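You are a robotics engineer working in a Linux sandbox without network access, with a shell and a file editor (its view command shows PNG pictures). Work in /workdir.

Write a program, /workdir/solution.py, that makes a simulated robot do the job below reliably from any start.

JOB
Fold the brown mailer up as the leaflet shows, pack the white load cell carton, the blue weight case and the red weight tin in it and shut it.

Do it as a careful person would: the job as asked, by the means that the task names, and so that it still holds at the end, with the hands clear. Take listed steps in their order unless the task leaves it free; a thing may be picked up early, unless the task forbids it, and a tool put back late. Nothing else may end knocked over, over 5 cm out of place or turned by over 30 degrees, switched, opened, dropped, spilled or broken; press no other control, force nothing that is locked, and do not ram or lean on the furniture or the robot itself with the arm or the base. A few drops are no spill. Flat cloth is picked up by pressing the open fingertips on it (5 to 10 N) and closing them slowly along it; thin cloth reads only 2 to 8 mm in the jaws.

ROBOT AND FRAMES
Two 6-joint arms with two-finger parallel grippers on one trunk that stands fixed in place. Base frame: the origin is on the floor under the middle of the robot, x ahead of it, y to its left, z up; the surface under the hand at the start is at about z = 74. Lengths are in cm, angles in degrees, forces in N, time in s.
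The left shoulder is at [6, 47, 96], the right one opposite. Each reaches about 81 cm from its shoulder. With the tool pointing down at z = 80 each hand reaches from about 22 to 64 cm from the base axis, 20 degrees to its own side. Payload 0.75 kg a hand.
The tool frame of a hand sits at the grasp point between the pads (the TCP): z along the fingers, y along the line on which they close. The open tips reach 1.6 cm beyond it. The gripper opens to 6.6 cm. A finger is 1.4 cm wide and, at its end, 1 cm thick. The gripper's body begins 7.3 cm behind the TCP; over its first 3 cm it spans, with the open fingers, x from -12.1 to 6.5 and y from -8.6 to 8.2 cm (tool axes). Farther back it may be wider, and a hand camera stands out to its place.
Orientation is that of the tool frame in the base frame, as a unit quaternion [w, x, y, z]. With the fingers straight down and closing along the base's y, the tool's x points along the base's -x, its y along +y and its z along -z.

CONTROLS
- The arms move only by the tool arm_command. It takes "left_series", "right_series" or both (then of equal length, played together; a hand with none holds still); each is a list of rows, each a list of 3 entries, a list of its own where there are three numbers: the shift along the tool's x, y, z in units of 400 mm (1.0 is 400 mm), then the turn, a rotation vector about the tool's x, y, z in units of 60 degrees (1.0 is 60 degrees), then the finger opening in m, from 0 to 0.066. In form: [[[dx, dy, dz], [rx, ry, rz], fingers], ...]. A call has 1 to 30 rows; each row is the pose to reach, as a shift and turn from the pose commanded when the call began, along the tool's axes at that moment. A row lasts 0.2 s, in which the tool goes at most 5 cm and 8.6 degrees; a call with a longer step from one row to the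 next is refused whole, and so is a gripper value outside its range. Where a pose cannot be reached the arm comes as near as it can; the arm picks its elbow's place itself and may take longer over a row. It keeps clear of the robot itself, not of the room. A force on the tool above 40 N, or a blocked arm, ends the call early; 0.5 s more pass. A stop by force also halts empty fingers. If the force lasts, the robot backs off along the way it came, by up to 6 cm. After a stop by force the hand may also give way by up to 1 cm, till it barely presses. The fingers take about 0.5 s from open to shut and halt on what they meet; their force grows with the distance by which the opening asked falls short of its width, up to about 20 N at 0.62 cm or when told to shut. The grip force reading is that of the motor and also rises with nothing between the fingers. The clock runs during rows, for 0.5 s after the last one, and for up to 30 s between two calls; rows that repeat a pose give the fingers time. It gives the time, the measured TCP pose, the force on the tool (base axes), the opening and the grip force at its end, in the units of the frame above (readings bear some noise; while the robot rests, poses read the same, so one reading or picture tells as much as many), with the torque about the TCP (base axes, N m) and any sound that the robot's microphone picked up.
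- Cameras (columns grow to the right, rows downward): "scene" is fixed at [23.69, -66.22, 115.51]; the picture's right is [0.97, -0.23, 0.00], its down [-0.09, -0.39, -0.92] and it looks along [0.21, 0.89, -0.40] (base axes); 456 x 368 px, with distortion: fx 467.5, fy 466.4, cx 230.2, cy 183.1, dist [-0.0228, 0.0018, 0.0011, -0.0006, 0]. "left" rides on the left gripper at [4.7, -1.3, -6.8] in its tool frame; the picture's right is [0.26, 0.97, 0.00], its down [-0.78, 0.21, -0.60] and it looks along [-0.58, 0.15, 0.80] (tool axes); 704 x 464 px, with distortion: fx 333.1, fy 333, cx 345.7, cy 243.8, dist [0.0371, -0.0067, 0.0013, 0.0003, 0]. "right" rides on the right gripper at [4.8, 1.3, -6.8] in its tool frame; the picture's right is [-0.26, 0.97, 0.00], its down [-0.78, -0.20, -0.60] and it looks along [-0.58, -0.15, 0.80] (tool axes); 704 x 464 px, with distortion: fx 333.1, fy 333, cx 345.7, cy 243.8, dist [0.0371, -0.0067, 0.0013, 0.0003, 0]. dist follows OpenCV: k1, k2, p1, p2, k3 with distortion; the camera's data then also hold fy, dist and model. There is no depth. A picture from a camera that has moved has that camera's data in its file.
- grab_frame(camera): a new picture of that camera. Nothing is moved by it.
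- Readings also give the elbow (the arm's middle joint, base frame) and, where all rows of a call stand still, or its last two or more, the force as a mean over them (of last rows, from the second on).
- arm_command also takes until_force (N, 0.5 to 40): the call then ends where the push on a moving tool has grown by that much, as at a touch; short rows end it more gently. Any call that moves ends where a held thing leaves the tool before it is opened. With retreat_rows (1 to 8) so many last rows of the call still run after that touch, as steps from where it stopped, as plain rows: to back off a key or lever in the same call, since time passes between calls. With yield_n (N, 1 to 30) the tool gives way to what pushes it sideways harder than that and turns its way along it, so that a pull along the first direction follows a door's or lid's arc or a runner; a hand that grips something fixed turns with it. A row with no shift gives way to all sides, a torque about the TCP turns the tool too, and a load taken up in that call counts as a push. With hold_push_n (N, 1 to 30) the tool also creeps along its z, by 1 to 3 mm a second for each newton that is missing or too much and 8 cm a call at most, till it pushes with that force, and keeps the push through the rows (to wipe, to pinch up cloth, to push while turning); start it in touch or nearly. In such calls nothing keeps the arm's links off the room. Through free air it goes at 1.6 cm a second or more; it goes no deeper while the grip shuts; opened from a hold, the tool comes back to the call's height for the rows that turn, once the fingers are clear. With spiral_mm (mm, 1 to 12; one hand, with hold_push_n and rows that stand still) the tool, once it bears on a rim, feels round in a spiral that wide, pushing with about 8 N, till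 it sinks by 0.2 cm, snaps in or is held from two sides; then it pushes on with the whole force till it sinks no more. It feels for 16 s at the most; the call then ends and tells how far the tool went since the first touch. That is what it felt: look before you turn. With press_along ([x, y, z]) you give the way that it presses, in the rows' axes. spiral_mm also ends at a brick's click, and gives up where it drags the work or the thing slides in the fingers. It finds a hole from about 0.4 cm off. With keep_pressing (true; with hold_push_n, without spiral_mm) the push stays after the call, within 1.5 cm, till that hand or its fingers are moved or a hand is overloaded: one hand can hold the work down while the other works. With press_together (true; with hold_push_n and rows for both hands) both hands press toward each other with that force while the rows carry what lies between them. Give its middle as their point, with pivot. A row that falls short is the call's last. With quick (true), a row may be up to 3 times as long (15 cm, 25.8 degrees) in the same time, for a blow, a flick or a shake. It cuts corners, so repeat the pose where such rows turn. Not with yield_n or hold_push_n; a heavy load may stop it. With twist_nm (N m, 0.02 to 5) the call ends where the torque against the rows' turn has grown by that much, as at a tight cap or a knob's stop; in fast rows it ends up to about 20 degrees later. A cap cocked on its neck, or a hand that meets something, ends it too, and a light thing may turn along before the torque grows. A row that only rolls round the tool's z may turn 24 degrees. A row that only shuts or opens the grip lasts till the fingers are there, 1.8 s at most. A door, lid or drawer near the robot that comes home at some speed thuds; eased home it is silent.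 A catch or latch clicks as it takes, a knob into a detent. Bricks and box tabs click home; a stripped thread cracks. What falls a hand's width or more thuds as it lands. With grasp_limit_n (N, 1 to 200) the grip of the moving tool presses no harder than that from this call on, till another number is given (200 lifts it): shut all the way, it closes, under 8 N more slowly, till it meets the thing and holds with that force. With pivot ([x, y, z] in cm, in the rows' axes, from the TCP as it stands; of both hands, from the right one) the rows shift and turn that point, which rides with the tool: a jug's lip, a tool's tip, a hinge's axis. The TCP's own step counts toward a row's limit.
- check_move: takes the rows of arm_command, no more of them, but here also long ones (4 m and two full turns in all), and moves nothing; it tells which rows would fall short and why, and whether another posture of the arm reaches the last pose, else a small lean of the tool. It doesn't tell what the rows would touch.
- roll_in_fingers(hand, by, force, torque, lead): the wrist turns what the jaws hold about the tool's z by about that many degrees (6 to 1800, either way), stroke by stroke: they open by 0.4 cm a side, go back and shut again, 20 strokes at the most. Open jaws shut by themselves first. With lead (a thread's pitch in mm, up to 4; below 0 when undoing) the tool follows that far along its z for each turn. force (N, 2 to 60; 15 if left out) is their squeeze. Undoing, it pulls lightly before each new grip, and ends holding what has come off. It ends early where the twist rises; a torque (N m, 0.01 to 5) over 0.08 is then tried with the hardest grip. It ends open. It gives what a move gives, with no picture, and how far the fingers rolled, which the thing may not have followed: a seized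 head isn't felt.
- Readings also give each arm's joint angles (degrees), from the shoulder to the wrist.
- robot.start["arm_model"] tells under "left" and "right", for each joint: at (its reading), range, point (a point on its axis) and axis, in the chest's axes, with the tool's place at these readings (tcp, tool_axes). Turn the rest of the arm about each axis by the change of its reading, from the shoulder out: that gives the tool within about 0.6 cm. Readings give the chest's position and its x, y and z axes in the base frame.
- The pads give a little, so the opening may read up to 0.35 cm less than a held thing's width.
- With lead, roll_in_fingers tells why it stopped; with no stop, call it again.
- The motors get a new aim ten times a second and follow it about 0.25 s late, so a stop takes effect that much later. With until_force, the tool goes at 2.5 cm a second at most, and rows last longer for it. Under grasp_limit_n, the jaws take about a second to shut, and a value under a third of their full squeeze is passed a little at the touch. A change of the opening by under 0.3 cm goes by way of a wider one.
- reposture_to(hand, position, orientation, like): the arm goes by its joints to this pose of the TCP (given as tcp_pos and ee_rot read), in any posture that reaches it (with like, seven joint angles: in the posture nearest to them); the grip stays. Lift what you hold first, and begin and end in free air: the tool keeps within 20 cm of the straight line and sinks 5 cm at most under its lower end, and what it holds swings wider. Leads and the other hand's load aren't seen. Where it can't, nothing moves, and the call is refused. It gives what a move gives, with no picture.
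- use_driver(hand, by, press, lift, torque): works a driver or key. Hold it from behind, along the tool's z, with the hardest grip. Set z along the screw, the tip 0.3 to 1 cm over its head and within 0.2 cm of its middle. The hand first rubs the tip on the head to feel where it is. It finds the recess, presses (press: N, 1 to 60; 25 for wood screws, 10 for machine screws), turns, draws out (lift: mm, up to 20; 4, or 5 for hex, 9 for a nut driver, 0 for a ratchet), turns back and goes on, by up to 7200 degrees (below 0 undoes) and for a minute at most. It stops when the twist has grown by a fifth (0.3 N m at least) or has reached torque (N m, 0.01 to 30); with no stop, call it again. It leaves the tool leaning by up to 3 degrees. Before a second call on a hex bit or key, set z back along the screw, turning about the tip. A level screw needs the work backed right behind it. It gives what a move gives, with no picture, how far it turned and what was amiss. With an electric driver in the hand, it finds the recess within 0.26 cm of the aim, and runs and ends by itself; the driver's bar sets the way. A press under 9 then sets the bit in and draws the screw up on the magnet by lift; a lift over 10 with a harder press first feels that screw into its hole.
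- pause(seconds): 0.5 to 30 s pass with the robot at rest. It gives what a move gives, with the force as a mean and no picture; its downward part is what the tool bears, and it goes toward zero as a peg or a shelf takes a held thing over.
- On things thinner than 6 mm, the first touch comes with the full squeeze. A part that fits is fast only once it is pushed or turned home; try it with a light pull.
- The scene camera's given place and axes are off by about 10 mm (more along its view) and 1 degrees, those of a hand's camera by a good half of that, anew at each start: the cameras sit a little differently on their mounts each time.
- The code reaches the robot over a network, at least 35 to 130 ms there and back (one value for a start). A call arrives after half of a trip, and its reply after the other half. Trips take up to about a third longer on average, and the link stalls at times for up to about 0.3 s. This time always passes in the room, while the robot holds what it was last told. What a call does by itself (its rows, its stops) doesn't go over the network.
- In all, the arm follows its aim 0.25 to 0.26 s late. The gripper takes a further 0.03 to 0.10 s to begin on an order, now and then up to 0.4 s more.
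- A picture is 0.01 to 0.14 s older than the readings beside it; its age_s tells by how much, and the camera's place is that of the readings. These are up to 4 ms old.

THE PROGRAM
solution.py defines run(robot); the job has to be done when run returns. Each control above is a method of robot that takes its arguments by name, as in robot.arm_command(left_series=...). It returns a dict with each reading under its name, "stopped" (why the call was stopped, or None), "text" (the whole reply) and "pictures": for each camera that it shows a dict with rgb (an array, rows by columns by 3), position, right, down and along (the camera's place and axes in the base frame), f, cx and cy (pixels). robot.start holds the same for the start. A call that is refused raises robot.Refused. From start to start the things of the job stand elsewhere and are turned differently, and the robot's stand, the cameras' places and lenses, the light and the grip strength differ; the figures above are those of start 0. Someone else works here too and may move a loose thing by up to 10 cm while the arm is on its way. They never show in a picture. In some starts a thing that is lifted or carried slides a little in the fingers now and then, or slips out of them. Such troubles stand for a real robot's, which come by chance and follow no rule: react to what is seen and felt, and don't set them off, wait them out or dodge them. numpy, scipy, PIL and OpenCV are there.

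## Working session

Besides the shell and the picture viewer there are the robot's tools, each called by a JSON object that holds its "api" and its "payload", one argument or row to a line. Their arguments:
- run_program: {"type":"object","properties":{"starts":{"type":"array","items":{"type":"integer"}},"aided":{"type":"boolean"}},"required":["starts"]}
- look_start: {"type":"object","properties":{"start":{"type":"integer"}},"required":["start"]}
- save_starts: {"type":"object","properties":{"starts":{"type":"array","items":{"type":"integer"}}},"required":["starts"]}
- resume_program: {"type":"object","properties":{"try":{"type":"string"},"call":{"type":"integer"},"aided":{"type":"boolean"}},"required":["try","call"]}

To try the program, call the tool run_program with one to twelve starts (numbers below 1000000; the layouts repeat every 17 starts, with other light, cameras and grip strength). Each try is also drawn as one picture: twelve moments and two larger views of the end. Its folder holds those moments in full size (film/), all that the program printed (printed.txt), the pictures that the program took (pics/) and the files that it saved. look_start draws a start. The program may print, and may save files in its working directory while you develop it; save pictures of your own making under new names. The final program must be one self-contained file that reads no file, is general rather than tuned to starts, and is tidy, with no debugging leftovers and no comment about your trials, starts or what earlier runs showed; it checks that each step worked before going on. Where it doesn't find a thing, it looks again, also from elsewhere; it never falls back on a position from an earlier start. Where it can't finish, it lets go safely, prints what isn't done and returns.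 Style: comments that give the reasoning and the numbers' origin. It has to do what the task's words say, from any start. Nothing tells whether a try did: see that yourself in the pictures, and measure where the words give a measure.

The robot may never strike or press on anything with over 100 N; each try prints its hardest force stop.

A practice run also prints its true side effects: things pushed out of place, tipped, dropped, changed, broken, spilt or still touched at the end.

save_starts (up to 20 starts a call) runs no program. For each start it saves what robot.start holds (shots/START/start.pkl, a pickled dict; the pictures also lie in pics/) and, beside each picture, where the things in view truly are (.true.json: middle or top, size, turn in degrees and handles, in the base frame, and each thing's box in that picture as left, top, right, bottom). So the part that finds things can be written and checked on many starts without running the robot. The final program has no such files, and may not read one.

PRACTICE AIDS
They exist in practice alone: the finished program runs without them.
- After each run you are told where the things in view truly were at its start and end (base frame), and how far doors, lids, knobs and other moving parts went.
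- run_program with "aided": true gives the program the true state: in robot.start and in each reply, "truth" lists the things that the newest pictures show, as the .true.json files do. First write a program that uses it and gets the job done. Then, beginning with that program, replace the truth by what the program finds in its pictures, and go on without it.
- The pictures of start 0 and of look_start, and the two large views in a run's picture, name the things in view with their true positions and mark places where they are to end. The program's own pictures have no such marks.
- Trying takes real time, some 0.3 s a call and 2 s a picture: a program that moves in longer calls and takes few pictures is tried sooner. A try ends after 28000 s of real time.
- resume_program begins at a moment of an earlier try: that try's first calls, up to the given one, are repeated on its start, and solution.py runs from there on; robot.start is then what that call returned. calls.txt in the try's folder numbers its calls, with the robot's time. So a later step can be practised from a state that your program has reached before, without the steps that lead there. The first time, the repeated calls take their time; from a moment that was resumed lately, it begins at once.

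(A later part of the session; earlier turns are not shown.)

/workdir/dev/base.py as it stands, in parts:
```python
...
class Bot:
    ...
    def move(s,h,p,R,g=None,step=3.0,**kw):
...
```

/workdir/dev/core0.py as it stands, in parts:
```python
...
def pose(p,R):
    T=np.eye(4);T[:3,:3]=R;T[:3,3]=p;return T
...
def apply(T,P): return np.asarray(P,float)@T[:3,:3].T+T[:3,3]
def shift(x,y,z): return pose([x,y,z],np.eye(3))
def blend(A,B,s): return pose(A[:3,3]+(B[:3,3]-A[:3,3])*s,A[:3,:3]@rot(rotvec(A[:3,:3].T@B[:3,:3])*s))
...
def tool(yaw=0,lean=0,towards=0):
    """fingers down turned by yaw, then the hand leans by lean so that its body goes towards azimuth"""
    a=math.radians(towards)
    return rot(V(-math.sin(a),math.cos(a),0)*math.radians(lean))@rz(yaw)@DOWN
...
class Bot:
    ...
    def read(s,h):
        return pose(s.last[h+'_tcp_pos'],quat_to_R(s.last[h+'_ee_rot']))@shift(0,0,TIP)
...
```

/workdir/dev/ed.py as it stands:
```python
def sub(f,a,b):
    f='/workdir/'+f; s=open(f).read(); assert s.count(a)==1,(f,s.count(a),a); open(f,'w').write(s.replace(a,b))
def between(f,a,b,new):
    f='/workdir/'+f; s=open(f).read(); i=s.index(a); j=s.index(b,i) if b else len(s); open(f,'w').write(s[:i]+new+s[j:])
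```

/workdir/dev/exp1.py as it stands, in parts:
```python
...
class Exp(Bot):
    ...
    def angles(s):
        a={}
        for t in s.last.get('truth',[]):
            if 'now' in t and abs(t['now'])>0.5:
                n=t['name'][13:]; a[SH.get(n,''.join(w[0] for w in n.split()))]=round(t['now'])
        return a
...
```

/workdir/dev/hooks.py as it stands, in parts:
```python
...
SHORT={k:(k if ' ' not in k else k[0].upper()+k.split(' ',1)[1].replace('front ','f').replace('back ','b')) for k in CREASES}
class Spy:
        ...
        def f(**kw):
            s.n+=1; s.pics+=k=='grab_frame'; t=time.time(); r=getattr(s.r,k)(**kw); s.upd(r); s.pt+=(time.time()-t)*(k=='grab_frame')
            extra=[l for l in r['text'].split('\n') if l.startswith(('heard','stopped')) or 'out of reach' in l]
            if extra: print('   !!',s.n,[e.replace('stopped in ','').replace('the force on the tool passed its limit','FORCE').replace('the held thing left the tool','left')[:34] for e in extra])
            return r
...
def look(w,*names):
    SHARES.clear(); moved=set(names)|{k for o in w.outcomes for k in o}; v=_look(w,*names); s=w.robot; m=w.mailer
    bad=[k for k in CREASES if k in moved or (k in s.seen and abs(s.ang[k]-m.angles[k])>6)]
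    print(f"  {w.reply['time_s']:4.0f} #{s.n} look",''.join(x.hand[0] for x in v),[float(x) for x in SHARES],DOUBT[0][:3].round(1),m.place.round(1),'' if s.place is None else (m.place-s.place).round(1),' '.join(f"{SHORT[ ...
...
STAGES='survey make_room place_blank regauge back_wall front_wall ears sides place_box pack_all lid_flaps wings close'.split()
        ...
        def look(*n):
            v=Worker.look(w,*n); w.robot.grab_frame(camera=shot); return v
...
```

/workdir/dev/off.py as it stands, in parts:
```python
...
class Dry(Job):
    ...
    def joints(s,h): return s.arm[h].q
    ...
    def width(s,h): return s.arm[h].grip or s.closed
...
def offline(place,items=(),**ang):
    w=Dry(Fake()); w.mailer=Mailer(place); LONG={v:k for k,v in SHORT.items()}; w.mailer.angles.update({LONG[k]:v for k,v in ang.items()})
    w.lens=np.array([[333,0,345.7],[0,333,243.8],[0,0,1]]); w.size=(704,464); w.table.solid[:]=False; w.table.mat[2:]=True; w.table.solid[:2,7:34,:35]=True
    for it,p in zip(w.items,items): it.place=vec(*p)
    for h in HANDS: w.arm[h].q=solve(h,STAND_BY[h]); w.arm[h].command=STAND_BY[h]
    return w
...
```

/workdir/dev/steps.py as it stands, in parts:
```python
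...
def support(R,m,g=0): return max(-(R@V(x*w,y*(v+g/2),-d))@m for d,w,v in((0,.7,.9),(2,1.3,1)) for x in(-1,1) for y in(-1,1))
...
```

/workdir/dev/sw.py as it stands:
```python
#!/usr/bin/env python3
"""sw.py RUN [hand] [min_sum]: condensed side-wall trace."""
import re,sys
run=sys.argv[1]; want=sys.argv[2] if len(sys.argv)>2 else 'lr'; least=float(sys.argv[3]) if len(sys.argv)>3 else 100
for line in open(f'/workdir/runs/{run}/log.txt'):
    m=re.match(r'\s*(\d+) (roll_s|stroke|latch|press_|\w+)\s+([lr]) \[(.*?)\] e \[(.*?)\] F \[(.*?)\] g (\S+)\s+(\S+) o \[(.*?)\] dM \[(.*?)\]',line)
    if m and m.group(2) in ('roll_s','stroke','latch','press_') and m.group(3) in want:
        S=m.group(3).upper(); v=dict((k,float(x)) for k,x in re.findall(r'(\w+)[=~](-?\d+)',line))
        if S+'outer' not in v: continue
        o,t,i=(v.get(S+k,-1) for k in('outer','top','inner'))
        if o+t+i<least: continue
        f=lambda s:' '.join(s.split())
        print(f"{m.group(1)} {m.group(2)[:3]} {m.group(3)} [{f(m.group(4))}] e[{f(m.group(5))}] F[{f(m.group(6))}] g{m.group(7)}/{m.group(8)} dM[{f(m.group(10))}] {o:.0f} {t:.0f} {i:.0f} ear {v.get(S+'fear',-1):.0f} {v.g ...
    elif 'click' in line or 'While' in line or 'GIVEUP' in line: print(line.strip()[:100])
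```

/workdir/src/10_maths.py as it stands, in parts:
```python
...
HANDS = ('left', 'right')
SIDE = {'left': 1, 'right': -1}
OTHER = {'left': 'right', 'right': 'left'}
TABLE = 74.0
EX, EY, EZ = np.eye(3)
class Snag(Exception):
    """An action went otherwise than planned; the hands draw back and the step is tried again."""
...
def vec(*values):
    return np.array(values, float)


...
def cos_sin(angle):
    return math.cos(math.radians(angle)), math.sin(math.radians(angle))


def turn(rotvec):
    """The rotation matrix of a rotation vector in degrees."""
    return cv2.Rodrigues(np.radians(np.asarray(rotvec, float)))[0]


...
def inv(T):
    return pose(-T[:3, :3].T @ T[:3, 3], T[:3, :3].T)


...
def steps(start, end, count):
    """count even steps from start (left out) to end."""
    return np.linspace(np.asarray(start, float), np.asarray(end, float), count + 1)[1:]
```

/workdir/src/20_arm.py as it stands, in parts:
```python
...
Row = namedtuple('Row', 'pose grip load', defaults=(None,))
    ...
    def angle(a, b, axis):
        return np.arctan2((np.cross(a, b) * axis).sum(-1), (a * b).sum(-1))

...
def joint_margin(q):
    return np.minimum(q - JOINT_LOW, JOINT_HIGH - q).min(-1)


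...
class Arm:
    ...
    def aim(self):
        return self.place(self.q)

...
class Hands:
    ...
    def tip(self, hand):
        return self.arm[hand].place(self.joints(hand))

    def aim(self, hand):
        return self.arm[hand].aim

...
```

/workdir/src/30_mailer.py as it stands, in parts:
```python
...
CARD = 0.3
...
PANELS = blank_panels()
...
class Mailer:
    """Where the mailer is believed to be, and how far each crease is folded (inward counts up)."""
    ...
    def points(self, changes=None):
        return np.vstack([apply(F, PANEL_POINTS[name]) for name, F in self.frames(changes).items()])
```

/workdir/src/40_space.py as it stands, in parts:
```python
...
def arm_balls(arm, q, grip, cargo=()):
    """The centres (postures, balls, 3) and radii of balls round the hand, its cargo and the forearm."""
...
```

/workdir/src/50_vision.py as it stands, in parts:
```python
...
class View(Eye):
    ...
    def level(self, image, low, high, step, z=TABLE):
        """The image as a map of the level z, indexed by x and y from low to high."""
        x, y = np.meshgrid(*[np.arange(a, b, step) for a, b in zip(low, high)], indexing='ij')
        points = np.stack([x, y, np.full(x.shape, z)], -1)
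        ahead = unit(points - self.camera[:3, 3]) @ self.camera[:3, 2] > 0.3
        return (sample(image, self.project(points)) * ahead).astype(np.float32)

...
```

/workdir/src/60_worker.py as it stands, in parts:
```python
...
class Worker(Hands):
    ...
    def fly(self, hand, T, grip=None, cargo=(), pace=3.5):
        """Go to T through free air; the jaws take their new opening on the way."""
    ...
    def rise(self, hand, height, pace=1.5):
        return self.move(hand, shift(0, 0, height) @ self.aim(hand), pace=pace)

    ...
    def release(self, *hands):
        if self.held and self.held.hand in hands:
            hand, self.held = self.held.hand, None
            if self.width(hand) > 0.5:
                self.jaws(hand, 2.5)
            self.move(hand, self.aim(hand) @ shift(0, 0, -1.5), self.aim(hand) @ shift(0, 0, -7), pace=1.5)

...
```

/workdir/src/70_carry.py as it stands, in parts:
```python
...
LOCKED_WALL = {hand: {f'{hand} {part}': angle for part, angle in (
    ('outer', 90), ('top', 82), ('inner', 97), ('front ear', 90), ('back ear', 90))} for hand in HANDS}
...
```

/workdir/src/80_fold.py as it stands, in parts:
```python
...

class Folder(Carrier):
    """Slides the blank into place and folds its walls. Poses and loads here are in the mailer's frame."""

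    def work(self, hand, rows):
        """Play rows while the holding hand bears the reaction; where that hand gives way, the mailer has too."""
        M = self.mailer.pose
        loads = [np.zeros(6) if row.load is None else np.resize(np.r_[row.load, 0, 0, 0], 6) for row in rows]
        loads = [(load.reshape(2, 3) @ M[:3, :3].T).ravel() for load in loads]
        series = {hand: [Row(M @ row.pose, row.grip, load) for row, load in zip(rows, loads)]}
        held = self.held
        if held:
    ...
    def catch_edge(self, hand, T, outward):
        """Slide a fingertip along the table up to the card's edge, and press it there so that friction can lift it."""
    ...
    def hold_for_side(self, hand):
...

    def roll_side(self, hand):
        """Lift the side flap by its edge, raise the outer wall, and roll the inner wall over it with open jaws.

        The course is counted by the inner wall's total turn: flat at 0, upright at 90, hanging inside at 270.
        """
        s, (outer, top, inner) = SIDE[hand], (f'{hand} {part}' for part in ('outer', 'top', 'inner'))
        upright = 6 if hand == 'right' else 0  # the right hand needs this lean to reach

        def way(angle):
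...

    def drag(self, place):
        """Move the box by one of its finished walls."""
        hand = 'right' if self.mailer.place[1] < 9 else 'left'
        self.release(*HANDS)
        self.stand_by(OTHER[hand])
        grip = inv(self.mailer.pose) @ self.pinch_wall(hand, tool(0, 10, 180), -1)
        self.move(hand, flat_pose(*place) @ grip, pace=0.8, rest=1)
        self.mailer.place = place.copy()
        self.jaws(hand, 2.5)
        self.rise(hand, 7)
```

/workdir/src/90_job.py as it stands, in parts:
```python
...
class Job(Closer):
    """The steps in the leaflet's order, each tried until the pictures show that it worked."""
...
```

```bash
cd /workdir; cat src/40_space.py | sed -n 1,75p; ls runs/065_start{0,2,6,8,10,13,14}/film | tr '\n' ' '
```

```text
# ---------------------------------------------------------------------------------------------- free space

# Rows of x, y, z and radius in the tips' frame: balls that cover one finger (y from its pad), and the rest
# of the hand: the jaws' rail, the block that reaches to x = -11.7, the camera and the wrist.
FINGER_BALLS = np.array([(0, 0.45, -0.6, 0.75)] + [(s * x, y, z, r) for s in (1, -1) for x, y, z, r in (
    (0.5, 0.5, -1.8, 0.7), (0.9, 0.75, -3.2, 0.9), (1.2, 1.05, -4.8, 1.15), (1.5, 1.25, -6.8, 1.45))])
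BODY_BALLS = np.array([(-9.2, 0, -12.9, 3.1), (-5.5, 0, -13.2, 2.3), (5.0, 0, -9.8, 2.5)]
                      + [(x, y, -10.3, 2.1) for x in (-1.2, 1.2) for y in (-6, -3, 0, 3, 6)]
                      + [(0, 0, z, 3.9) for z in (-14.5, -18, -21.6)])
FOREARM_RADIUS = 3.5
SELF_MARGIN = 2.0  # the robot itself refuses to come closer to its other arm or its stand
STAND_FRONT, STAND_TOP = 18.0, 83.0
FAR_LIMIT = 65.0  # the arms work short of the table's far side, where tall things such as the leaflet stand


def arm_balls(arm, q, grip, cargo=()):
    """The centres (postures, balls, 3) and radii of balls round the hand, its cargo and the forearm."""
    fingers = FINGER_BALLS + vec(0, grip / 2, 0, 0)
    balls = np.vstack([BODY_BALLS, fingers, fingers * vec(1, -1, 1, 1), *cargo])
    L = links(arm.hand, np.atleast_2d(q) + arm.offset)
    hand = balls[:, :3] @ L.tip[:, :3, :3].transpose(0, 2, 1) + L.tip[:, None, :3, 3]
    wrist, elbow = L.origins[:, 3:4], L.origins[:, 2:3]
    forearm = wrist + (elbow - wrist) * steps(0, 1, 7)[:, None]
    return apply(arm.base, np.concatenate([hand, forearm], 1)), np.r_[balls[:, 3], [FOREARM_RADIUS] * 7]


class Space:
    """The room that one arm has among the obstacles' points and beside the other arm."""

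    def __init__(self, arm, other, points, grip, cargo=()):
        self.arm, self.grip, self.cargo = arm, grip, cargo
        self.tree = cKDTree(np.vstack([points[points[:, 2] > TABLE + 0.45], (0, 0, 0)]))  # flat card counts as table
        centres, self.other_radii = arm_balls(other, other.q, other.grip)
        self.other_centres = centres[0]

    def clearance(self, q, touching=()):
        """The least clearance at each posture; three degrees from a joint's end count as one cm.

        touching names what the fingers are meant to meet: the 'table', 'things' or both.
        """
        centres, radii = arm_balls(self.arm, q, self.grip, self.cargo)
        x, z = centres[..., 0], centres[..., 2]
        rooms = {'things': self.tree.query(centres, distance_upper_bound=9)[0] - CARD / 2, 'table': z - TABLE - CARD}
        for kind in touching:
            rooms[kind][:, len(BODY_BALLS):-7] = 9
        room = np.minimum(*rooms.values())
        other = cdist(centres.reshape(-1, 3), self.other_centres) - self.other_radii
        stand = np.hypot(np.maximum(x - STAND_FRONT, 0), np.maximum(z - STAND_TOP, 0))
        robot = np.minimum(other.min(1).reshape(x.shape), stand) - SELF_MARGIN
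        far = FAR_LIMIT + (z - TABLE) / 4 - x
        far[:, len(BODY_BALLS):-7] += 8  # the fingers may follow an item that has been put there
        room = np.minimum.reduce([room, robot, far]) - radii
        # With the wrist sharply bent, the hand's block can meet its own forearm.
        own = np.linalg.norm(centres[:, :1] - centres[:, -7:], axis=-1).min(1) - radii[0] - FOREARM_RADIUS
        # Its base and upper arm are taken as an upright post of 9 cm radius at the shoulder.
        post = np.hypot(x - 6, centres[..., 1] - 47 * SIDE[self.arm.hand]) - 9 - SELF_MARGIN - radii
        return np.minimum.reduce([room.min(1), own, post[:, :-7].min(1), joint_margin(np.atleast_2d(q)) / 3])

    def stride(self, qa, qb, pace=3.5):
        """Postures from qa to qb by the joints, close enough to be rows."""
        tips = self.arm.place(np.vstack([qa, steps(qa, qb, 6)]))
        distance, angle = np.max([gap(A, B) for A, B in zip(tips, tips[1:])], 0) * 6
        return steps(qa, qb, math.ceil(max(distance / pace, angle / 7.2, 0.1)))

    def route(self, goal, rng, margin):
        """Corners of a clear way to the goal: the shortest through raised and random postures, or None."""
        ends = [self.arm.q, goal]
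        nodes = list(ends)
        for q in ends:
            T = self.arm.place(q)
            nodes += [self.arm.joints(shift(0, 0, up) @ T @ shift(0, 0, -back))
                      for up, back in ((4, 0), (9, 0), (16, 0), (0, 4), (4, 8))]
        for spread in (10, 20, 35):
runs/065_start0/film: 00_0s.png 01_42s.png 02_101s.png 03_147s.png 04_235s.png 05_332s.png 06_544s.png 07_766s.png 08_867s.png 09_946s.png 10_1054s.png 11_1122s.png  runs/065_start10/film: 00_0s.png 01_57s.png 02_103s.png 03_174s.png 04_277s.png 05_386s.png 06_642s.png 07_829s.png 08_971s.png 09_1201s.png 10_1354s.png 11_1503s.png  runs/065_start13/film: 00_0s.png 01_55s.png 02_101s.png 03_174s.png 04_250s.png 05_400s.png 06_578s.png 07_822s.png 08_932s.png 09_1155s.png 10_1313s.png 11_1467s.png  runs/065_start14/film: 00_0s.png 01_52s.png 02_109s.png 03_156s.png 04_258s.png 05_407s.png 06_684s.png 07_859s.png 08_1024s.png 09_1219s.png 10_1435s.png 11_1604s.png  runs/065_start2/film: 00_0s.png 01_57s.png 02_114s.png 03_170s.png 04_269s.png 05_423s.png 06_684s.png 07_873s.png 08_1029s.png 09_1206s.png 10_1423s.png 11_1584s.png  runs/065_start6/film: 00_0s.png 01_58s.png 02_113s.png 03_192s.png 04_311s.png 05_432s.png 06_709s.png 07_866s.png 08_1067s.png 09_1291s.png 10_1446s.png 11_1607s.png  runs/065_start8/film: 00_0s.png 01_50s.png 02_113s.png 03_165s.png 04_268s.png 05_421s.png 06_668s.png 07_834s.png 08_998s.png 09_1168s.png 10_1351s.png 11_1554s.png 
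```

```bash
cd /workdir; for r in 4 16; do echo == $r; dev/sw.py 065_start$r r 110 | cut -d' ' -f1,2,4-30| sed 's/ fb.*//' | head -24; done
```

```text
== 4
770 rol [0.1 -10. 7.9] e[0.1 -0.1 -0.2] F[-7 -6 1] g2.1/0 dM[0.2 -0.3 1.1] 88 17 10 ear 90 89
771 rol [0.1 -9.2 7.5] e[0.1 -0.4 -0.3] F[-8 -9 3] g2.89/0 dM[0.2 -0.3 1.1] 90 28 16 ear 90 90
772 rol [0.1 -9.1 7.1] e[0.1 -0.3 -0.3] F[-7 -8 2] g3.75/0 dM[0.2 -0.3 1.1] 91 41 17 ear 91 93
774 rol [0.1 -9.1 6.8] e[0.1 -0.3 -0.3] F[-6 -7 2] g4.59/0 dM[0.2 -0.3 1.1] 91 51 16 ear 92 94
775 rol [0.1 -8.5 6.5] e[0.1 -0.3 -0.3] F[-6 -8 3] g3.95/0 dM[0.2 -0.3 1.1] 90 61 17 ear 92 90
777 rol [0.2 -8.4 6.] e[0.2 -0.4 -0.3] F[-6 -7 4] g4.33/0 dM[0.2 -0.3 1.1] 89 73 15 ear 91 89
779 rol [0.2 -8.1 5.6] e[0.2 -0.2 -0.2] F[-2 -3 4] g4.49/0 dM[0.2 -0.3 1.1] 89 82 16 ear 92 89
780 rol [0.1 -8.1 5.1] e[0.1 -0.3 -0.2] F[3 4 5] g4.56/1 dM[0.3 -0.3 1.1] 88 89 18 ear 91 89
781 rol [0.2 -7.8 4.6] e[0.2 -0.3 -0.1] F[-7 -7 5] g4.18/0 dM[0.2 -0.3 1.1] 89 93 23 ear 92 89
783 rol [-0.2 -6.9 3.9] e[-0.2 0.3 0.1] F[-4 -7 5] g3.97/1 dM[0.2 -0.3 1.1] 90 97 23 ear 94 90
785 rol [-0.2 -6.8 3.] e[-0.2 0.2 0.1] F[-9 -11 6] g3.67/2 dM[0.3 -0.1 0.1] 90 98 36 ear 94 90
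786 rol [0. -7.1 2.1] e[0. 0. 0.3] F[-5 -10 4] g3.28/1 dM[0.2 -0.2 0.1] 90 99 49 ear 93 90
787 str [0.1 -7.4 1.8] e[0.1 0.3 0.2] F[8 12 -3] g2.46/3 dM[0.2 -0.1 0.1] 90 98 60 ear 92 90
790 str [0.2 -8.2 2.2] e[0. 0. 0.] F[1 0 0] g1.32/2 dM[0.3 -0.2 1.1] 90 68 106 ear 90 90
While trying lock the right wall: stopped in row 5 (left hand): the force on the tool passed its 
832 rol [-0. -12.3 5.8] e[-0. -0. 0.] F[-5 -3 3] g4.39/0 dM[-0. -0.4 -0.9] 52 57 56 ear 88 86
833 rol [-0.5 -10.8 5.] e[-0.5 0.5 -0.2] F[-6 -6 4] g4.39/0 dM[-0. -0.4 -0.9] 57 59 57 ear 94 96
834 rol [-0.3 -10.2 5.3] e[-0.3 0.1 -0.2] F[-7 -6 5] g4.39/0 dM[-0. -0.4 -0.9] 63 59 56 ear 106 108
835 rol [0.1 -9.5 5.5] e[0.1 -0.2 -0.] F[-7 -7 8] g4.39/0 dM[-0.1 -0.4 -0.9] 69 59 56 ear 118 120
837 rol [0.4 -8.8 5.5] e[0.4 -0.5 0.2] F[-10 -8 8] g4.4/0 dM[-0.1 -0.4 -0.9] 74 59 55 ear 130 132
838 rol [0.7 -8.2 5.4] e[0.7 -0.7 0.7] F[-4 -4 13] g4.23/1 dM[-0.1 -0.5 -0.9] 76 59 55 ear 137 88
840 rol [0.9 -7.6 5.1] e[0.9 -0.5 1.3] F[-6 -12 17] g4.11/5 dM[-0.1 -0.5 -0.9] 82 30 84 ear 138 89
841 rol [1. -7.3 5.1] e[1. -0.3 2.2] F[-12 -21 23] g3.93/10 dM[-0. -0.3 0.1] 86 10 103 ear 139 89
While trying lock the right wall: the right wall does not roll in.
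== 16
768 rol [0.1 -10.1 7.9] e[0.1 -0.2 -0.2] F[-7 -7 2] g2.05/0 dM[0.4 -0. 0.6] 88 16 8 ear 89 89
769 rol [0.1 -9.3 7.5] e[0.1 -0.4 -0.3] F[-8 -9 2] g2.92/0 dM[0.4 -0. 0.6] 92 26 13 ear 104 98
770 rol [0.1 -9.2 7.2] e[0.1 -0.4 -0.2] F[-8 -9 3] g3.71/0 dM[0.4 -0. 0.6] 93 34 14 ear 109 102
771 rol [0.1 -9.2 6.9] e[0.1 -0.4 -0.2] F[-6 -9 3] g4.56/0 dM[0.4 -0. 0.6] 93 46 14 ear 112 102
773 rol [0.1 -8.6 6.5] e[0.1 -0.4 -0.3] F[-4 -4 3] g3.96/0 dM[0.4 -0. 0.6] 91 63 14 ear 95 97
775 rol [0.1 -8.3 6.1] e[0.1 -0.3 -0.2] F[-3 -6 4] g4.29/0 dM[0.4 -0. 0.6] 91 70 14 ear 93 99
777 rol [0.2 -7.9 5.8] e[0.2 -0. -0.1] F[-6 -8 4] g4.48/0 dM[0.4 -0. 0.6] 91 74 17 ear 94 100
778 rol [0.2 -7.9 5.5] e[0.2 -0.1 0.2] F[2 4 7] g4.47/2 dM[0.4 -0. 0.6] 91 74 21 ear 94 101
779 rol [0.2 -7.9 4.8] e[0.2 -0.4 0.1] F[-6 -6 6] g4.18/0 dM[0.4 -0. 0.6] 90 68 49 ear 92 97
781 rol [-0.5 -6.9 3.9] e[-0.5 0.3 0.2] F[-4 -8 5] g4.02/1 dM[0.4 -0. 0.6] 90 71 50 ear 91 96
782 rol [-0.2 -7. 3.1] e[0. 0. 0.] F[4 5 1] g3.96/1 dM[0.3 0. 0.6] 88 69 65 ear 92 91
784 rol [-0.5 -7.3 1.5] e[-0.5 -0.2 -0.3] F[-9 -12 4] g3.05/3 dM[0.4 0. 1.6] 90 70 85 ear 90 92
786 str [-0.3 -7.7 1.4] e[-0.3 0. -0.2] F[8 13 -3] g2.71/1 dM[0.4 -0. 1.6] 89 70 92 ear 89 89
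787 str [-0.2 -8.3 1.5] e[-0.2 -0. -0.3] F[5 9 -4] g1.49/4 dM[0.4 -0. 1.6] 90 69 106 ear 90 90
793 str [-0.4 -8.4 1.6] e[-0.4 0.1 -0.2] F[6 8 0] g0.9/11 dM[0.3 -0.1 1.6] 90 68 112 ear 90 90
795 str [-0.5 -8.4 1.2] e[-0.5 0.1 -0.5] F[5 9 14] g0.93/13 dM[0.3 0. 0.6] 90 68 112 ear 90 90
797 str [-0.6 -8.4 1.] e[-0.6 0.1 -0.3] F[0 2 26] g0.86/22 dM[0.3 0. 0.6] 90 69 111 ear 90 90
798 str [-0.6 -8.4 0.2] e[-0.6 -0.1 -0.9] F[2 1 1] g1.29/1 dM[0.3 -0. 0.6] 90 67 110 ear 90 90
799 str [-0.3 -7.8 1.1] e[-0.3 -0.1 -0.3] F[-8 -10 2] g2.38/0 dM[0.3 -0. 0.6] 89 62 102 ear 89 89
801 lat [-0. -7.8 8.3] e[-0. -0.1 -0.1] F[0 1 -4] g2.41/0 dM[0.3 -0. 0.6] 52 40 66 ear 88 88
803 pre [0.1 -8.3 8.] e[0.1 0.1 0.] F[10 9 -1] g0.0/26 dM[0.3 -0. 0.6] 52 40 66 ear 87 88
804 pre [-0.1 -8.4 6.6] e[-0.1 0. 0.] F[1 1 3] g0.0/26 dM[0.3 -0. 0.6] 50 42 72 ear 87 88
806 pre [-0.1 -8.6 5.9] e[-0.1 -0.2 -0.2] F[2 4 15] g0.0/26 dM[0.3 -0. 0.6] 46 44 76 ear 88 89
807 pre [-0.1 -8.6 5.9] e[-0.1 -0.2 -0.2] F[-3 -2 21] g0.0/26 dM[0.3 -0. 0.6] 46 44 76 ear 87 89
```

```bash
cd /workdir; grep -E "^ *(77[5-9]|78[0-9]|790) (roll_s|stroke)" runs/065_start4/log.txt | cut -c1-125; cat dev/off.py; cat /tmp/d1.py 2>/dev/null; cat dev/b.sh; sed -n 1,60p src/10_maths.py | grep -n "def tool" -A8
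```

```text
 775 roll_s   r [ 0.1 -8.5  6.5] e [ 0.1 -0.3 -0.3] F [-6 -8  3] g 3.95 0 o [-1  0 21] dM [ 0.2 -0.3  1.1] 0 Louter=0 Ltop=0 
 777 roll_s   r [ 0.2 -8.4  6. ] e [ 0.2 -0.4 -0.3] F [-6 -7  4] g 4.33 0 o [-3  1 21] dM [ 0.2 -0.3  1.1] 0 Louter=0 Ltop=0 
 779 roll_s   r [ 0.2 -8.1  5.6] e [ 0.2 -0.2 -0.2] F [-2 -3  4] g 4.49 0 o [-2  1 19] dM [ 0.2 -0.3  1.1] 0 Louter=0 Ltop=0 
 780 roll_s   r [ 0.1 -8.1  5.1] e [ 0.1 -0.3 -0.2] F [3 4 5] g 4.56 1 o [ 1 -2 20] dM [ 0.3 -0.3  1.1] 0 Louter=0 Ltop=0 Lin
 781 roll_s   r [ 0.2 -7.8  4.6] e [ 0.2 -0.3 -0.1] F [-7 -7  5] g 4.18 0 o [-2 -1 21] dM [ 0.2 -0.3  1.1] 0 Louter=0 Ltop=0 
 783 roll_s   r [-0.2 -6.9  3.9] e [-0.2  0.3  0.1] F [-4 -7  5] g 3.97 1 o [-2  3 14] dM [ 0.2 -0.3  1.1] 0 Louter=0 Ltop=0 
 785 roll_s   r [-0.2 -6.8  3. ] e [-0.2  0.2  0.1] F [ -9 -11   6] g 3.67 2 o [-2  1 12] dM [ 0.3 -0.1  0.1] 0 Louter=0 Ltop
 786 roll_s   r [ 0.  -7.1  2.1] e [0.  0.  0.3] F [ -5 -10   4] g 3.28 1 o [-4  2 13] dM [ 0.2 -0.2  0.1] 0 Louter=0 Ltop=0 
 787 stroke   r [ 0.1 -7.4  1.8] e [0.1 0.3 0.2] F [ 8 12 -3] g 2.46 3 o [ 1  1 14] dM [ 0.2 -0.1  0.1] 0 Louter=0 Ltop=0 Lin
 790 stroke   r [ 0.2 -8.2  2.2] e [0. 0. 0.] F [1 0 0] g 1.32 2 o [-3  2  2] dM [ 0.3 -0.2  1.1] 0 Louter=1 Ltop=-0 Linner~-
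import glob,pickle,time
exec(''.join(open(f).read() for f in sorted(glob.glob('/workdir/src/[0-9]*.py')))); STATES=[]; exec(open('/workdir/dev/hooks.py').read())
class Fake:
    Refused=ValueError
    def __init__(s): s.start=pickle.load(open('/workdir/shots/4/start.pkl','rb')); s.t=0; s.n=0
    def arm_command(s,**k):
        s.n+=1; s.t+=.5+.2*max(len(v) for v in k.values()); return {**s.start,'text':'','stopped':None,'time_s':s.t}
    def pause(s,seconds): s.t+=seconds; return {**s.start,'time_s':s.t}
    def reposture_to(s,**k): return s.start
class Dry(Job):
    "kinematics only: everything works as planned"
    closed=0.3
    def joints(s,h): return s.arm[h].q
    def tip(s,h): return s.aim(h)
    def width(s,h): return s.arm[h].grip or s.closed
    def holds(s,h,g): return True
    def touch(s,h,T,f): return _touch(s,h,T,f)
    def pinch_wall(s,*a):
        s.closed=1; T=super().pinch_wall(*a); return T
    def release(s,*h): super().release(*h)
    def look(s,*n):
        s.mailer.angles.update(s.outcomes[0]); s.outcomes=[{}]
        s.best_view([OTHER[s.held.hand]] if s.held else HANDS,np.r_[1,1,3,[12 if k in n else 1 for k in CREASES]],np.r_[.2,.2,.8,np.full(16,4.)])
    def picture(s,h): return None
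    def spot(s,i,v): return True
    def find(s,i): pass
    def fly(s,h,T,grip=None,*a,**k):
        g=s.arm[h].grip if grip is None else grip; c=s.space(h,g).clearance(s.arm[h].joints(T))[0]
        if c<1.0: print('     tight fly',h,round(c,1),traceback.extract_stack()[-2].name)
        return super().fly(h,T,grip,*a,**k)
    def play(s,series,free=False):
        for h,rows in series.items():
            m=joint_margin(s.arm[h].joints(np.array([r.pose for r in rows]))).min()
            if m<2: print('     margin',h,round(m,1),[f.name for f in traceback.extract_stack()[-4:-1]])
        return super().play(series,free)
    def roomiest(s,hand,options,stages):
        room=np.min([s.space(hand,g,c).clearance(s.arm[hand].joints(np.array([p(o) for o in options])),('table','things')) for p,g,c in stages],0); print('     room',hand,room.round(1))
        return super().roomiest(hand,options,stages)
def offline(place,items=(),**ang):
    w=Dry(Fake()); w.mailer=Mailer(place); LONG={v:k for k,v in SHORT.items()}; w.mailer.angles.update({LONG[k]:v for k,v in ang.items()})
    w.lens=np.array([[333,0,345.7],[0,333,243.8],[0,0,1]]); w.size=(704,464); w.table.solid[:]=False; w.table.mat[2:]=True; w.table.solid[:2,7:34,:35]=True
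    for it,p in zip(w.items,items): it.place=vec(*p)
    for h in HANDS: w.arm[h].q=solve(h,STAND_BY[h]); w.arm[h].command=STAND_BY[h]
    return w
BOX=dict(front=84,back=84,**{s+k:90 for s in 'LR' for k in('outer','top','inner','fear','bear')})
exec(open('/workdir/dev/off.py').read())
w=offline((38,18,-9),[(43,-12,20),(31,-11,70),(55,-19,0)])
for name in STAGES[1:]:
    if name=='regauge': continue
    t=time.time(); getattr(w,name)(); print(name,w.robot.n,round(w.robot.t),'cpu',round(time.time()-t,1),w.mailer.place.round(1))
#!/bin/bash
# usage: b.sh [ckpt.pkl ...] < script      (dev build: src + hooks + script)
cd /workdir
{ cat src/[0-9]*.py; echo "STATES=["; for f in "$@"; do echo "'$(base64 -w0 $f)',"; done; echo "]"; cat dev/hooks.py; cat; } > solution.py
python -c "import ast;ast.parse(open('solution.py').read())"
for f in "$@"; do python -c "import pickle,numpy;print('$f resume at',pickle.load(open('$f','rb'))['n'])"; done
true
```

```bash
cd /workdir; cat > dev/selfc.py <<'EOF'
exec(open('/workdir/dev/off.py').read())
WORST={}
_play=Dry.play
def play(s,series,free=False):
    n=max(len(r) for r in series.values()); B={}
    for h in HANDS:
        if h in series:
            rows=[series[h][min(k,len(series[h])-1)] for k in range(n)]
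            B[h]=[arm_balls(s.arm[h],s.arm[h].joints(r.pose),max(r.grip,0)) for r in rows]
        else: B[h]=[arm_balls(s.arm[h],s.arm[h].q,s.width(h))]*n
    names=[f.name for f in traceback.extract_stack() if f.name not in('<module>','play','work','move','<lambda>','pursue','fold','action','jaws','rise')]
    for k in range(n):
        (a,ra),(b,rb)=B['left'][k],B['right'][k]; D=cdist(a[0],b[0])-ra[:,None]-rb; i,j=np.unravel_index(D.argmin(),D.shape)
        key=(*names[:3],list(series)[0])
        if D.min()<WORST.get(key,(2.0,))[0]: WORST[key]=(round(D.min(),1),i,j)
    return _play(s,series,free)
Dry.play=play
w=offline((38,18,-9),[(43,-12,20),(31,-11,70),(55,-19,0)])
for name in STAGES[1:]:
    if name=='regauge': continue
    getattr(w,name)()
for k,v in WORST.items(): print(k,*v)
EOF
python3 dev/selfc.py 2>&1 | grep -v "room\|touch\|carry"; grep -n "def tool" -A9 src/10_maths.py; grep -n "^FOLD\|^WORK\|^PACK\|^SHUT\|LOCKED_WALL" -r src | head; grep -n "stopped\|force stop" runs/065_start4/log.txt runs/065_start2/log.txt | cut -c1-250; grep -n "^37[0-9] \|^ *37[0-9]" runs/065_start4/calls.txt | cut -c1-200
```

```text
     tight fly left -0.7 raise_back
('sides', 'roll_side', 'right') -0.0 2 12
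('sides', 'roll_side', 'latch', 'right') 0.1 2 12
('sides', 'roll_side', 'left') -0.6 3 7
('sides', 'roll_side', 'latch', 'left') -0.1 3 7
104:def tool(yaw=0, lean=0, towards=0):
105-    """Fingers down and turned by yaw; then the hand leans so that its body goes towards that bearing."""
106-    c, s = cos_sin(towards)
107-    return turn(vec(-s, c, 0) * lean) @ turn(EZ * yaw) @ np.diag([-1.0, 1.0, -1.0])
108-
109-
110-def steps(start, end, count):
111-    """count even steps from start (left out) to end."""
112-    return np.linspace(np.asarray(start, float), np.asarray(end, float), count + 1)[1:]
src/90_job.py:102:            self.mailer.angles.update(LOCKED_WALL[hand])
src/90_job.py:103:            self.slack.update(dict.fromkeys(LOCKED_WALL[hand], 0.5))
src/70_carry.py:7:WORK, FOLD, PACK, SHUT = vec(35.8, 7, 0), vec(41.5, 6.5, 0), vec(33.7, -0.5, 0), vec(35.8, 3, 5)
src/70_carry.py:9:LOCKED_WALL = {hand: {f'{hand} {part}': angle for part, angle in (
src/70_carry.py:11:OPEN_BOX = {'front': 85, 'back': 85, 'lid': -48, **LOCKED_WALL['left'], **LOCKED_WALL['right']}
runs/065_start4/log.txt:67:While trying to lock the right wall: stopped in row 5 (left hand): the force on the tool passed its limit at 40 N (the readings are from after the stop); the commanded pose is now the measured one.
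runs/065_start2/log.txt:121:While trying to lock the left wall: stopped in row 2 (left hand): the force on the tool passed its limit at 40 N (the readings are from after the stop); the commanded pose is now the measured one.
370:370 839.6 s arm_command
371:371 840.9 s arm_command
372:372 842.3 s arm_command
373:373 844.4 s arm_command
374:374 845.8 s arm_command
375:375 847.9 s arm_command
376:376 849.3 s arm_command
377:377 851.3 s arm_command
378:378 854.7 s arm_command
379:379 854.9 s grab_frame
```

```bash
cd /workdir; cat > /tmp/hs.py <<'EOF'
exec(open('/workdir/dev/off.py').read())
rng=np.random.default_rng(1)
for hand in ('right','left'):
    ang=dict(front=85,back=82,lid=-46,Lwing=11,Lfear=89,Lbear=89,Rfear=89,Rbear=88)
    if hand=='left': ang.update(Router=90,Rtop=84,Rinner=96,front=90,back=90)
    w=offline((42,6.3,1),[(43,-22,20),(31,-21,70),(55,-19,0)],**ang)
    w.hold_for_side(hand); rec=[]
    def work(h,rows,w=w): rec.extend(rows); return Job.work(w,h,rows)
    w.work=work; w.roll_side(hand); del w.work
    M=w.mailer.pose; a=w.arm[hand]; o=w.arm[OTHER[hand]]
    def balls(extra_lean,dx):
        C=[];
        for r in rec[::2]:
            T=shift(dx,0,0)@pose(r.pose[:3,3],turn(EX*-SIDE[hand]*extra_lean)@r.pose[:3,:3])
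            c,R=arm_balls(a,a.joints(M@T),r.grip); C.append(c[0])
        return np.vstack(C),np.tile(R,len(C))
    m=Mailer(w.mailer.place); LONG={v:k for k,v in SHORT.items()}; m.angles.update({LONG[k]:v for k,v in ang.items()})
    P=m.points(); P=P[P[:,2]>TABLE+0.6]
    if hand=='left': P=P[~((apply(inv(M),P)[:,1]<-7.7)&(abs(apply(inv(M),P)[:,0])<6))]
    tree=cKDTree(P)
    for el,dx in ((0,0),(6,0),(6,1)) if hand=='left' else ((0,0),):
        C,R=balls(el,dx); res=[]
        for k in range(2500 if hand=='right' else 300):
            if hand=='right':
                p=np.round(rng.uniform((-2,1,-40,5,50),(2,5.5,220,35,180)),1); Rm=tool(*p[2:]); T=M@pose((*p[:2],CARD+support(Rm,EZ)),Rm); g=0
            else:
                p=np.round(rng.uniform((-2,2.5,0),(1,3.5,40)),1); T=M@pose((p[0],-8.5,p[1]),tool(0,p[2],180)); g=0.95
            q=o.joints(T); c,r=arm_balls(o,q,g); c=c[0]
            hh=(cdist(c,C)-r[:,None]-R).min(); card=(tree.query(c)[0]-r-0.15).min()
            res.append((min(hh/2.5,card,joint_margin(q[None]).min()/10),round(hh,1),round(card,1),round(joint_margin(q[None]).min()),p))
        res.sort(key=lambda t:-t[0]); print(hand,el,dx)
        for t in res[:6]: print('  ',*t[1:])
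EOF
python3 /tmp/hs.py 2>&1 | grep -v "touch\|room"
```

```text
right 0 0
   1.0 0.2 17 [  0.2   3.3 135.   24.  106.1]
   0.2 0.3 28 [  0.3   3.4 121.1  21.3  89.8]
   0.2 0.3 13 [  1.1   3.7 140.9  23.1 110.3]
   1.2 0.1 11 [  0.8   4.3 127.8  24.2 119.2]
   0.2 0.1 23 [  0.6   3.6 -29.2  26.7  92.8]
   0.2 0.1 7 [ -1.6   4.7 146.1   9.7 126.3]
left 0 0
   1.2 0.4 24 [-0.9  3.5 30.9]
   1.0 0.5 23 [ 0.5  3.3 38.1]
   1.0 0.6 24 [-0.5  3.4 31.7]
   1.0 0.4 23 [-0.3  2.9 33.2]
   0.9 0.4 24 [-1.2  3.3 26.7]
   0.9 0.3 23 [ 0.1  2.9 34.5]
left 6 0
   1.7 0.7 23 [ 0.3  3.3 35.2]
   1.7 0.8 23 [ 0.4  3.4 35.6]
   1.6 0.9 23 [ 0.1  3.3 33.1]
   1.6 0.9 23 [-0.1  3.3 31.9]
   1.5 0.7 24 [-1.2  3.4 24.9]
   1.5 0.8 24 [-0.8  3.4 27.2]
left 6 1
   2.0 0.8 22 [ 1.   3.3 36.8]
   2.0 0.9 23 [ 0.4  3.2 33.1]
   1.9 0.8 23 [-1.7  3.5 20. ]
   2.1 0.8 23 [-0.8  3.3 26.4]
   1.8 0.9 23 [-0.7  3.2 25. ]
   1.8 0.9 23 [-1.3  3.4 21.4]
```

```bash
cd /workdir; for d in runs/063_start{1,3,5,7,9,11} runs/064_start11 runs/065_start{0,2,4,6,8,10,13,14,15,16}; do echo -n "$d: "; grep -o "back [0-9]*([0-9]*)/[0-9]*\|front [0-9]*([0-9]*)/[0-9]*" $d/log.txt | tr '\n' ' '; python3 dev/sw.py ${d#runs/} r 150 | awk '/rol r/ && n<14 {split($0,a,"] "); n++; s=s" "$(NF-7)"/"$(NF-6)} /click/{exit} END{print s}' | cut -c1-120; done; cat runs/065_start16/printed.txt | tail -5
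```

```text
runs/063_start1: back 81(1)/81 front 87(1)/87 
runs/063_start3: back 79(0)/78 front 87(1)/86 
runs/063_start5: back 82(1)/80 front 86(2)/86 
runs/063_start7: back 84(1)/82 front 87(3)/86 
runs/063_start9: back 83(1)/82 front 86(4)/86 
runs/063_start11: back 82(1)/81 front 86(1)/85 
runs/064_start11:  48/14 59/14 69/14 75/15 80/19 87/24 90/26 91/39 94/54
runs/065_start0: back 85(1)/84 front 87(1)/87  49/15 64/14 73/12 80/15 82/22 85/33 87/32 89/46 94/55
runs/065_start2: back 83(0)/82 front 86(5)/86  45/15 61/14 71/13 77/15 79/19 77/38 80/39 80/55 84/71
runs/065_start4: back 82(0)/81 front 87(3)/87  51/16 61/17 73/15 82/16 89/18 93/23 97/23 98/36 99/49 57/56 59/57 59/56 59/56 59/55
runs/065_start6: back 84(1)/83 front 86(1)/86  44/17 59/16 69/15 76/17 78/24 77/37 80/36 80/56 82/68
runs/065_start8: back 81(1)/80 front 87(3)/87  45/14 61/13 68/13 76/14 78/30 78/37 81/38 81/51 85/66
runs/065_start10: back 83(0)/83 front 86(1)/86  46/16 61/16 69/14 75/15 79/20 83/27 88/30 89/42 89/55
runs/065_start13: back 80(0)/79 front 87(4)/87  50/15 69/14 76/13 85/12 90/15 92/25 94/27 96/44 98/52
runs/065_start14: back 83(0)/83 front 85(1)/85  41/18 58/17 69/15 75/16 82/20 88/26 90/26 93/38 95/51
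runs/065_start15: back 82(1)/81 front 87(5)/87  47/16 60/16 69/15 76/14 85/16 91/20 93/23 94/37 95/54
runs/065_start16: back 81(0)/80 front 85(1)/85  46/14 63/14 70/14 74/17 74/21 68/49 71/50 69/65 70/85 42/69 42/70 44/72 44/72 44/72
 Rinner 64/52
GIVEUP could not lock the right wall
real 948
```

```bash
cd /workdir; cat dev/ed.py; cp -r src /tmp/src_ctx11_a; python3 - <<'EOF'
exec(open('/workdir/dev/ed.py').read())
f='/workdir/src/80_fold.py'
s=open(f).read()
a=s.index("    def roll_side(self, hand):"); b=s.index("    def drag(self, place):")
new='''    def raise_side(self, hand, start):
        """Lift the side flap by its edge, raise the outer wall, and push the inner wall over it till it lies level.

        The course is counted by the inner wall's total turn: flat at 0, upright at 90, level over the floor at 180.
        """
        s = SIDE[hand]

        def resistance(angle):
            return 7.5 * min(1, angle / 12) * (1 + angle / 300)  # N cm for these 11 cm creases

        def stance(total):
            raised = np.interp(total, (50, 141), (0, 91))  # the outer wall; the two creases above it share the rest
            rolled = (total - raised) * 0.53
            hinge = side_root(hand) + 5.83 * sideways(hand, raised) + 0.65 * sideways(hand, raised + rolled)
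            along, face = sideways(hand, total), sideways(hand, total - 90)
            lean = max(np.interp(total, (8, 35, 70, 120, 170), (0, 40, 40, 20, 15)), 0.7 * (91 - raised) * (total > 120))
            depth, on_edge = np.interp(total, (0, 20, 30, 50), (0, 0.1, 0.3, 2.8)), total + lean < 90
            point = hinge + face * CARD / 2 + along * (5.48 - depth * (not on_edge))
            # The touch passes from the inner finger's back over its 0.9 cm wide end to the edge of its pad.
            across = sideways(hand, -lean)
            corner = point - sideways(hand, 90 - lean) * depth * on_edge + across * np.interp(total + lean, (160, 200), (0.9, 0))
            grip = np.interp(total, (105, 165), (0, 4.6))
            push = resistance(total - raised - rolled) / ((point - hinge) @ along)
            levers = s * np.cross(point - side_root(hand), [-face, along])[:, 0]
            rub = np.clip((1.2 * resistance(raised) - push * levers[0]) / max(levers[1], 1), 0, push) * (total > 60)
            force = along * (rub - np.interp(total, (35, 55), (3, 0))) - face * push
            return pose(corner + across * grip / 2, tool(0, lean, 90 * s)), grip, force, point

        def row(total):
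            T, grip, force, point = stance(total)
            return Row(T, grip, np.r_[force + extra, np.cross(point - T[:3, 3], force + extra)])

        if start > 30:  # its edge is already off the table
            start = 50
            self.fly(hand, self.mailer.pose @ shift(0, 5 * s, 1) @ stance(50)[0], 0)
            self.move(hand, self.mailer.pose @ stance(50)[0], pace=0.8)
        else:
            start = 1.5
            self.catch_edge(hand, stance(0)[0], sideways(hand, 0))
        extra = np.zeros(3)
        for end in range(int(start) // 10 * 10 + 10, 191, 10):
            self.work(hand, [row(total) for total in steps(start, end, 5 if end < 55 else 3)])
            lag = stance(end)[0][:3, 3] - (inv(self.mailer.pose) @ self.tip(hand))[:3, 3]
            start, extra = end, np.clip(extra + lag * vec(1, end > 55, 0), -3, 3)

    def stroke(self, hand, *stations):
        """Go with the jaws astride a side wall through stations as astride() takes them."""
        for a, b in zip(stations, stations[1:]):
            rows = [astride(hand, *station) for station in steps(a, b, 4)]
            # The robot ends a call when the card slips between the pads, as it is meant to here.
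            _ = self.work(hand, rows) or self.work(hand, rows[-2:]) or self.work(hand, rows[-1:] * 2)
            if self.tip(hand)[2, 3] - self.aim(hand)[2, 3] > 1.5:
                raise Snag(f'the {hand} wall does not roll in')

    def roll_side(self, hand):
        """Raise a side wall, roll its inner half down between the jaws, and lock the tabs in the floor."""
        outer, top, inner = (f'{hand} {part}' for part in ('outer', 'top', 'inner'))
        self.hold_for_side(hand)
        if self.mailer.angles[outer] > 20:
            self.look(outer)
        angles = self.mailer.angles
        total = angles[outer] + angles[top] + angles[inner]
        self.outcomes, self.heard = self.outcomes, ''
        if total > 125:  # it has sprung back from a roll: the outer finger alone stands it up again
            first = (4.7, 45, 6.4, 0, angles[outer] - 12)
            T = self.mailer.pose @ astride(hand, *first).pose
            self.fly(hand, T @ shift(0, 0, -5), 6.4)
            self.move(hand, T, pace=1, free=True)
            self.stroke(hand, first, (4.7, 45, 6, 0, 68), (4.8, 38, 5, 0, 80), (4.9, 32, 4.2, 0, 90), (5, 22, 3, 3, 90))
        else:
            self.raise_side(hand, total)
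            self.stroke(hand, (4.4, 15, 4.6, 3, 78), (4.9, 15, 3.2, 4, 87))
        self.outcomes = [{outer: 90, top: 81, inner: 98}, {outer: 52, top: 52, inner: 55}, {outer: 5, top: 5, inner: 5}]
        self.latch(hand)

    def latch(self, hand):
        """The inner wall is pressed down close to its hinge, so that the narrow top is creased as sharply as may be:
        that is what later drives the tabs into their slots. The jaws then shut low on the two walls, which scrapes
        the tabs over the floor; bearing down any earlier would jam them."""
        self.stroke(hand, (4.9, 15, 3.1, 4), (5, 15, 2.4, 6), (4.5, 15, 2.4, 9))
        self.release(OTHER[hand])  # the jaws guide the box now, and the two hands' rails would meet lower down
        self.stroke(hand, (4.5, 15, 2.4, 9), (3.4, 12, 2.4, 8), (2.3, 6, 2.5, 6), (1.3, 0, 2.8, 2), (1.3, 0, 2.2, 0),
                    (1.5, 0, 1.3, 0), (1.5, 0, 0.3, 0))
        if self.heard.count('click') < 2 and self.width(hand) < 1.4:
            self.stroke(hand, (1.5, 0, 0.3, 0), (1.5, 0, 0.3, 20))
            if self.heard.count('click') < 2:
                self.stroke(hand, (1.5, 0, 0.3, 20), (1.3, 0, 0.8, 20))
        self.stroke(hand, (1.2, 0, 0.8, 8), (1.2, 0, 1.3, 2), (1.4, 0, 2.4, 0, 84))
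        self.rise(hand, 7)

    def press_ridge(self, hand):
        """Tabs that only stand over their slots go home when the wall's top is pressed."""
        def at(height):
            return self.mailer.at((0, 8.4 * SIDE[hand], height), tool(0, 8, 90 * SIDE[hand]))

        self.fly(hand, at(9), 0)
        self.move(hand, at(6.6), pace=0.5)
        for force in (10, 16):
            self.move(hand, at(6.1), load=-force * EZ, rest=3)
        self.rise(hand, 4)

'''
s=s[:a]+new+s[b:]
s=s.replace('''

class Folder(Carrier):''','''

def sideways(hand, angle):
    """The direction that leads out to the hand's side of the mailer and rises by the angle."""
    return vec(0, SIDE[hand] * cos_sin(angle)[0], cos_sin(angle)[1])


def side_root(hand):
    return PANELS[f'{hand} outer'].hinge


def astride(hand, height, lean, grip, push, wall=90):
    """A row with the outer fingertip that high on the side wall, which stands at the given angle; the hand
    leans outward and bears down with push. The finished wall is 0.95 thick."""
    corner = side_root(hand) + sideways(hand, wall) * (height - CARD / 2) + sideways(hand, wall - 90) * CARD / 2
    return Row(pose(corner - sideways(hand, -lean) * max(grip, 0.95) / 2, tool(0, lean, 90 * SIDE[hand])), grip, -push * EZ)


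class Folder(Carrier):''')
open(f,'w').write(s)
EOF
```

```text
def sub(f,a,b):
    f='/workdir/'+f; s=open(f).read(); assert s.count(a)==1,(f,s.count(a),a); open(f,'w').write(s.replace(a,b))
def between(f,a,b,new):
    f='/workdir/'+f; s=open(f).read(); i=s.index(a); j=s.index(b,i) if b else len(s); open(f,'w').write(s[:i]+new+s[j:])
```

```bash
cd /workdir; python3 - <<'EOF'
exec(open('/workdir/dev/ed.py').read())
f='src/80_fold.py'
between(f,"    def stroke(self, hand, *stations):","    def press_ridge(self, hand):",'''    def stroke(self, hand, *stations):
        """Go with the jaws astride a side wall through stations as astride() takes them."""
        for station in stations:
            goal = astride(hand, *station)
            for _ in range(3):  # the robot ends a call when card slips between the pads, as it is meant to here
                A, grip = inv(self.mailer.pose) @ self.aim(hand), self.arm[hand].grip
                if self.work(hand, [Row(blend(A, goal.pose, s), grip + (goal.grip - grip) * s, goal.load)
                                    for s in steps(0, 1, 4)]):
                    break
            if self.tip(hand)[2, 3] - self.aim(hand)[2, 3] > 1.5:
                raise Snag(f'the {hand} wall does not roll in')

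    def expect_side(self, hand):
        """A side wall ends locked, sprung back after a roll, or still flat."""
        names = [f'{hand} {part}' for part in ('outer', 'top', 'inner')]
        self.outcomes = [dict(zip(names, angles)) for angles in ((90, 83, 97), (52, 52, 55), (5, 5, 5))]

    def roll_side(self, hand):
        """Raise a side wall, roll its inner half down between the jaws, and lock the tabs in the floor."""
        self.hold_for_side(hand)
        if self.mailer.angles[f'{hand} outer'] > 20:
            self.look(f'{hand} outer')
        outer, top, inner = (self.mailer.angles[f'{hand} {part}'] for part in ('outer', 'top', 'inner'))
        self.heard = ''
        if outer + top + inner < 125:
            self.raise_side(hand, outer + top + inner)
        else:  # it has sprung back: the outer finger alone stands it up, or the inner wall would catch the ears
            T = self.mailer.pose @ astride(hand, 4.7, 45, 6.4, 0, outer - 12).pose
            self.fly(hand, T @ shift(0, 0, -5), 6.4)
            self.move(hand, T, pace=1, free=True)
            self.expect_side(hand)
            self.stroke(hand, *[(4.7, 45, 6, 0, wall) for wall in steps(outer - 12, 68, 2)], (4.8, 38, 5, 0, 80),
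                        (4.9, 30, 4, 0, 90))
        self.latch(hand)

    def latch(self, hand):
        """The inner wall is pressed down close to its hinge, so that the narrow top is creased as sharply as may be:
        that is what later drives the tabs into their slots. The jaws then shut low on the two walls, which scrapes
        the tabs over the floor; bearing down any earlier would jam them."""
        self.stroke(hand, (4.9, 18, 3.2, 4, 87), (5, 15, 2.4, 6), (4.5, 15, 2.4, 9))
        self.release(OTHER[hand])  # the jaws guide the box now, and the two hands' rails would meet lower down
        self.stroke(hand, (3.4, 12, 2.4, 8), (2.3, 6, 2.5, 6), (1.3, 0, 2.8, 2),
                    (1.3, 0, 2.2, 0), (1.5, 0, 1.3, 0), (1.5, 0, 0.3, 0))
        for station in ((1.5, 0, 0.3, 10), (1.5, 0, 0.3, 20), (1.3, 0, 0.8, 20)):  # eased, the pads drag the tabs down
            if self.heard.count('click') < 2 and self.width(hand) < 1.4:
                self.stroke(hand, station)
        self.stroke(hand, (1.3, 0, 1.3, 2), (1.4, 0, 2.4, 0, 70))
        self.rise(hand, 7)

''')
sub(f,'''        extra = np.zeros(3)
        for end in range(int(start) // 10 * 10 + 10, 191, 10):''','''        self.expect_side(hand)
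        extra = np.zeros(3)
        for end in range(int(start) // 10 * 10 + 10, 191, 10):''')
sub('src/90_job.py','''            self.mailer.angles.update(LOCKED_WALL[hand])
''','''            self.mailer.angles.update(LOCKED_WALL[hand])
            if self.heard.count('click') < 2:
                self.press_ridge(hand)
''')
sub(f,"(1.4, 0, 2.4, 0, 70))","(1.4, 0, 2.4, 0, 65))")
EOF
python3 dev/selfc.py 2>&1 | grep -v "room\|touch\|carry"
```

```text
     tight fly left -0.7 raise_back
Traceback (most recent call last):
  File "/workdir/dev/selfc.py", line 21, in <module>
    getattr(w,name)()
    ~~~~~~~~~~~~~~~^^
  File "<string>", line 2131, in sides
  File "<string>", line 2054, in fold
  File "<string>", line 2045, in pursue
  File "<string>", line 2055, in <lambda>
  File "<string>", line 2131, in <lambda>
  File "<string>", line 1824, in roll_side
  File "<string>", line 1830, in latch
  File "<string>", line 1794, in stroke
TypeError: astride() missing 2 required positional arguments: 'inset' and 'flip'
```

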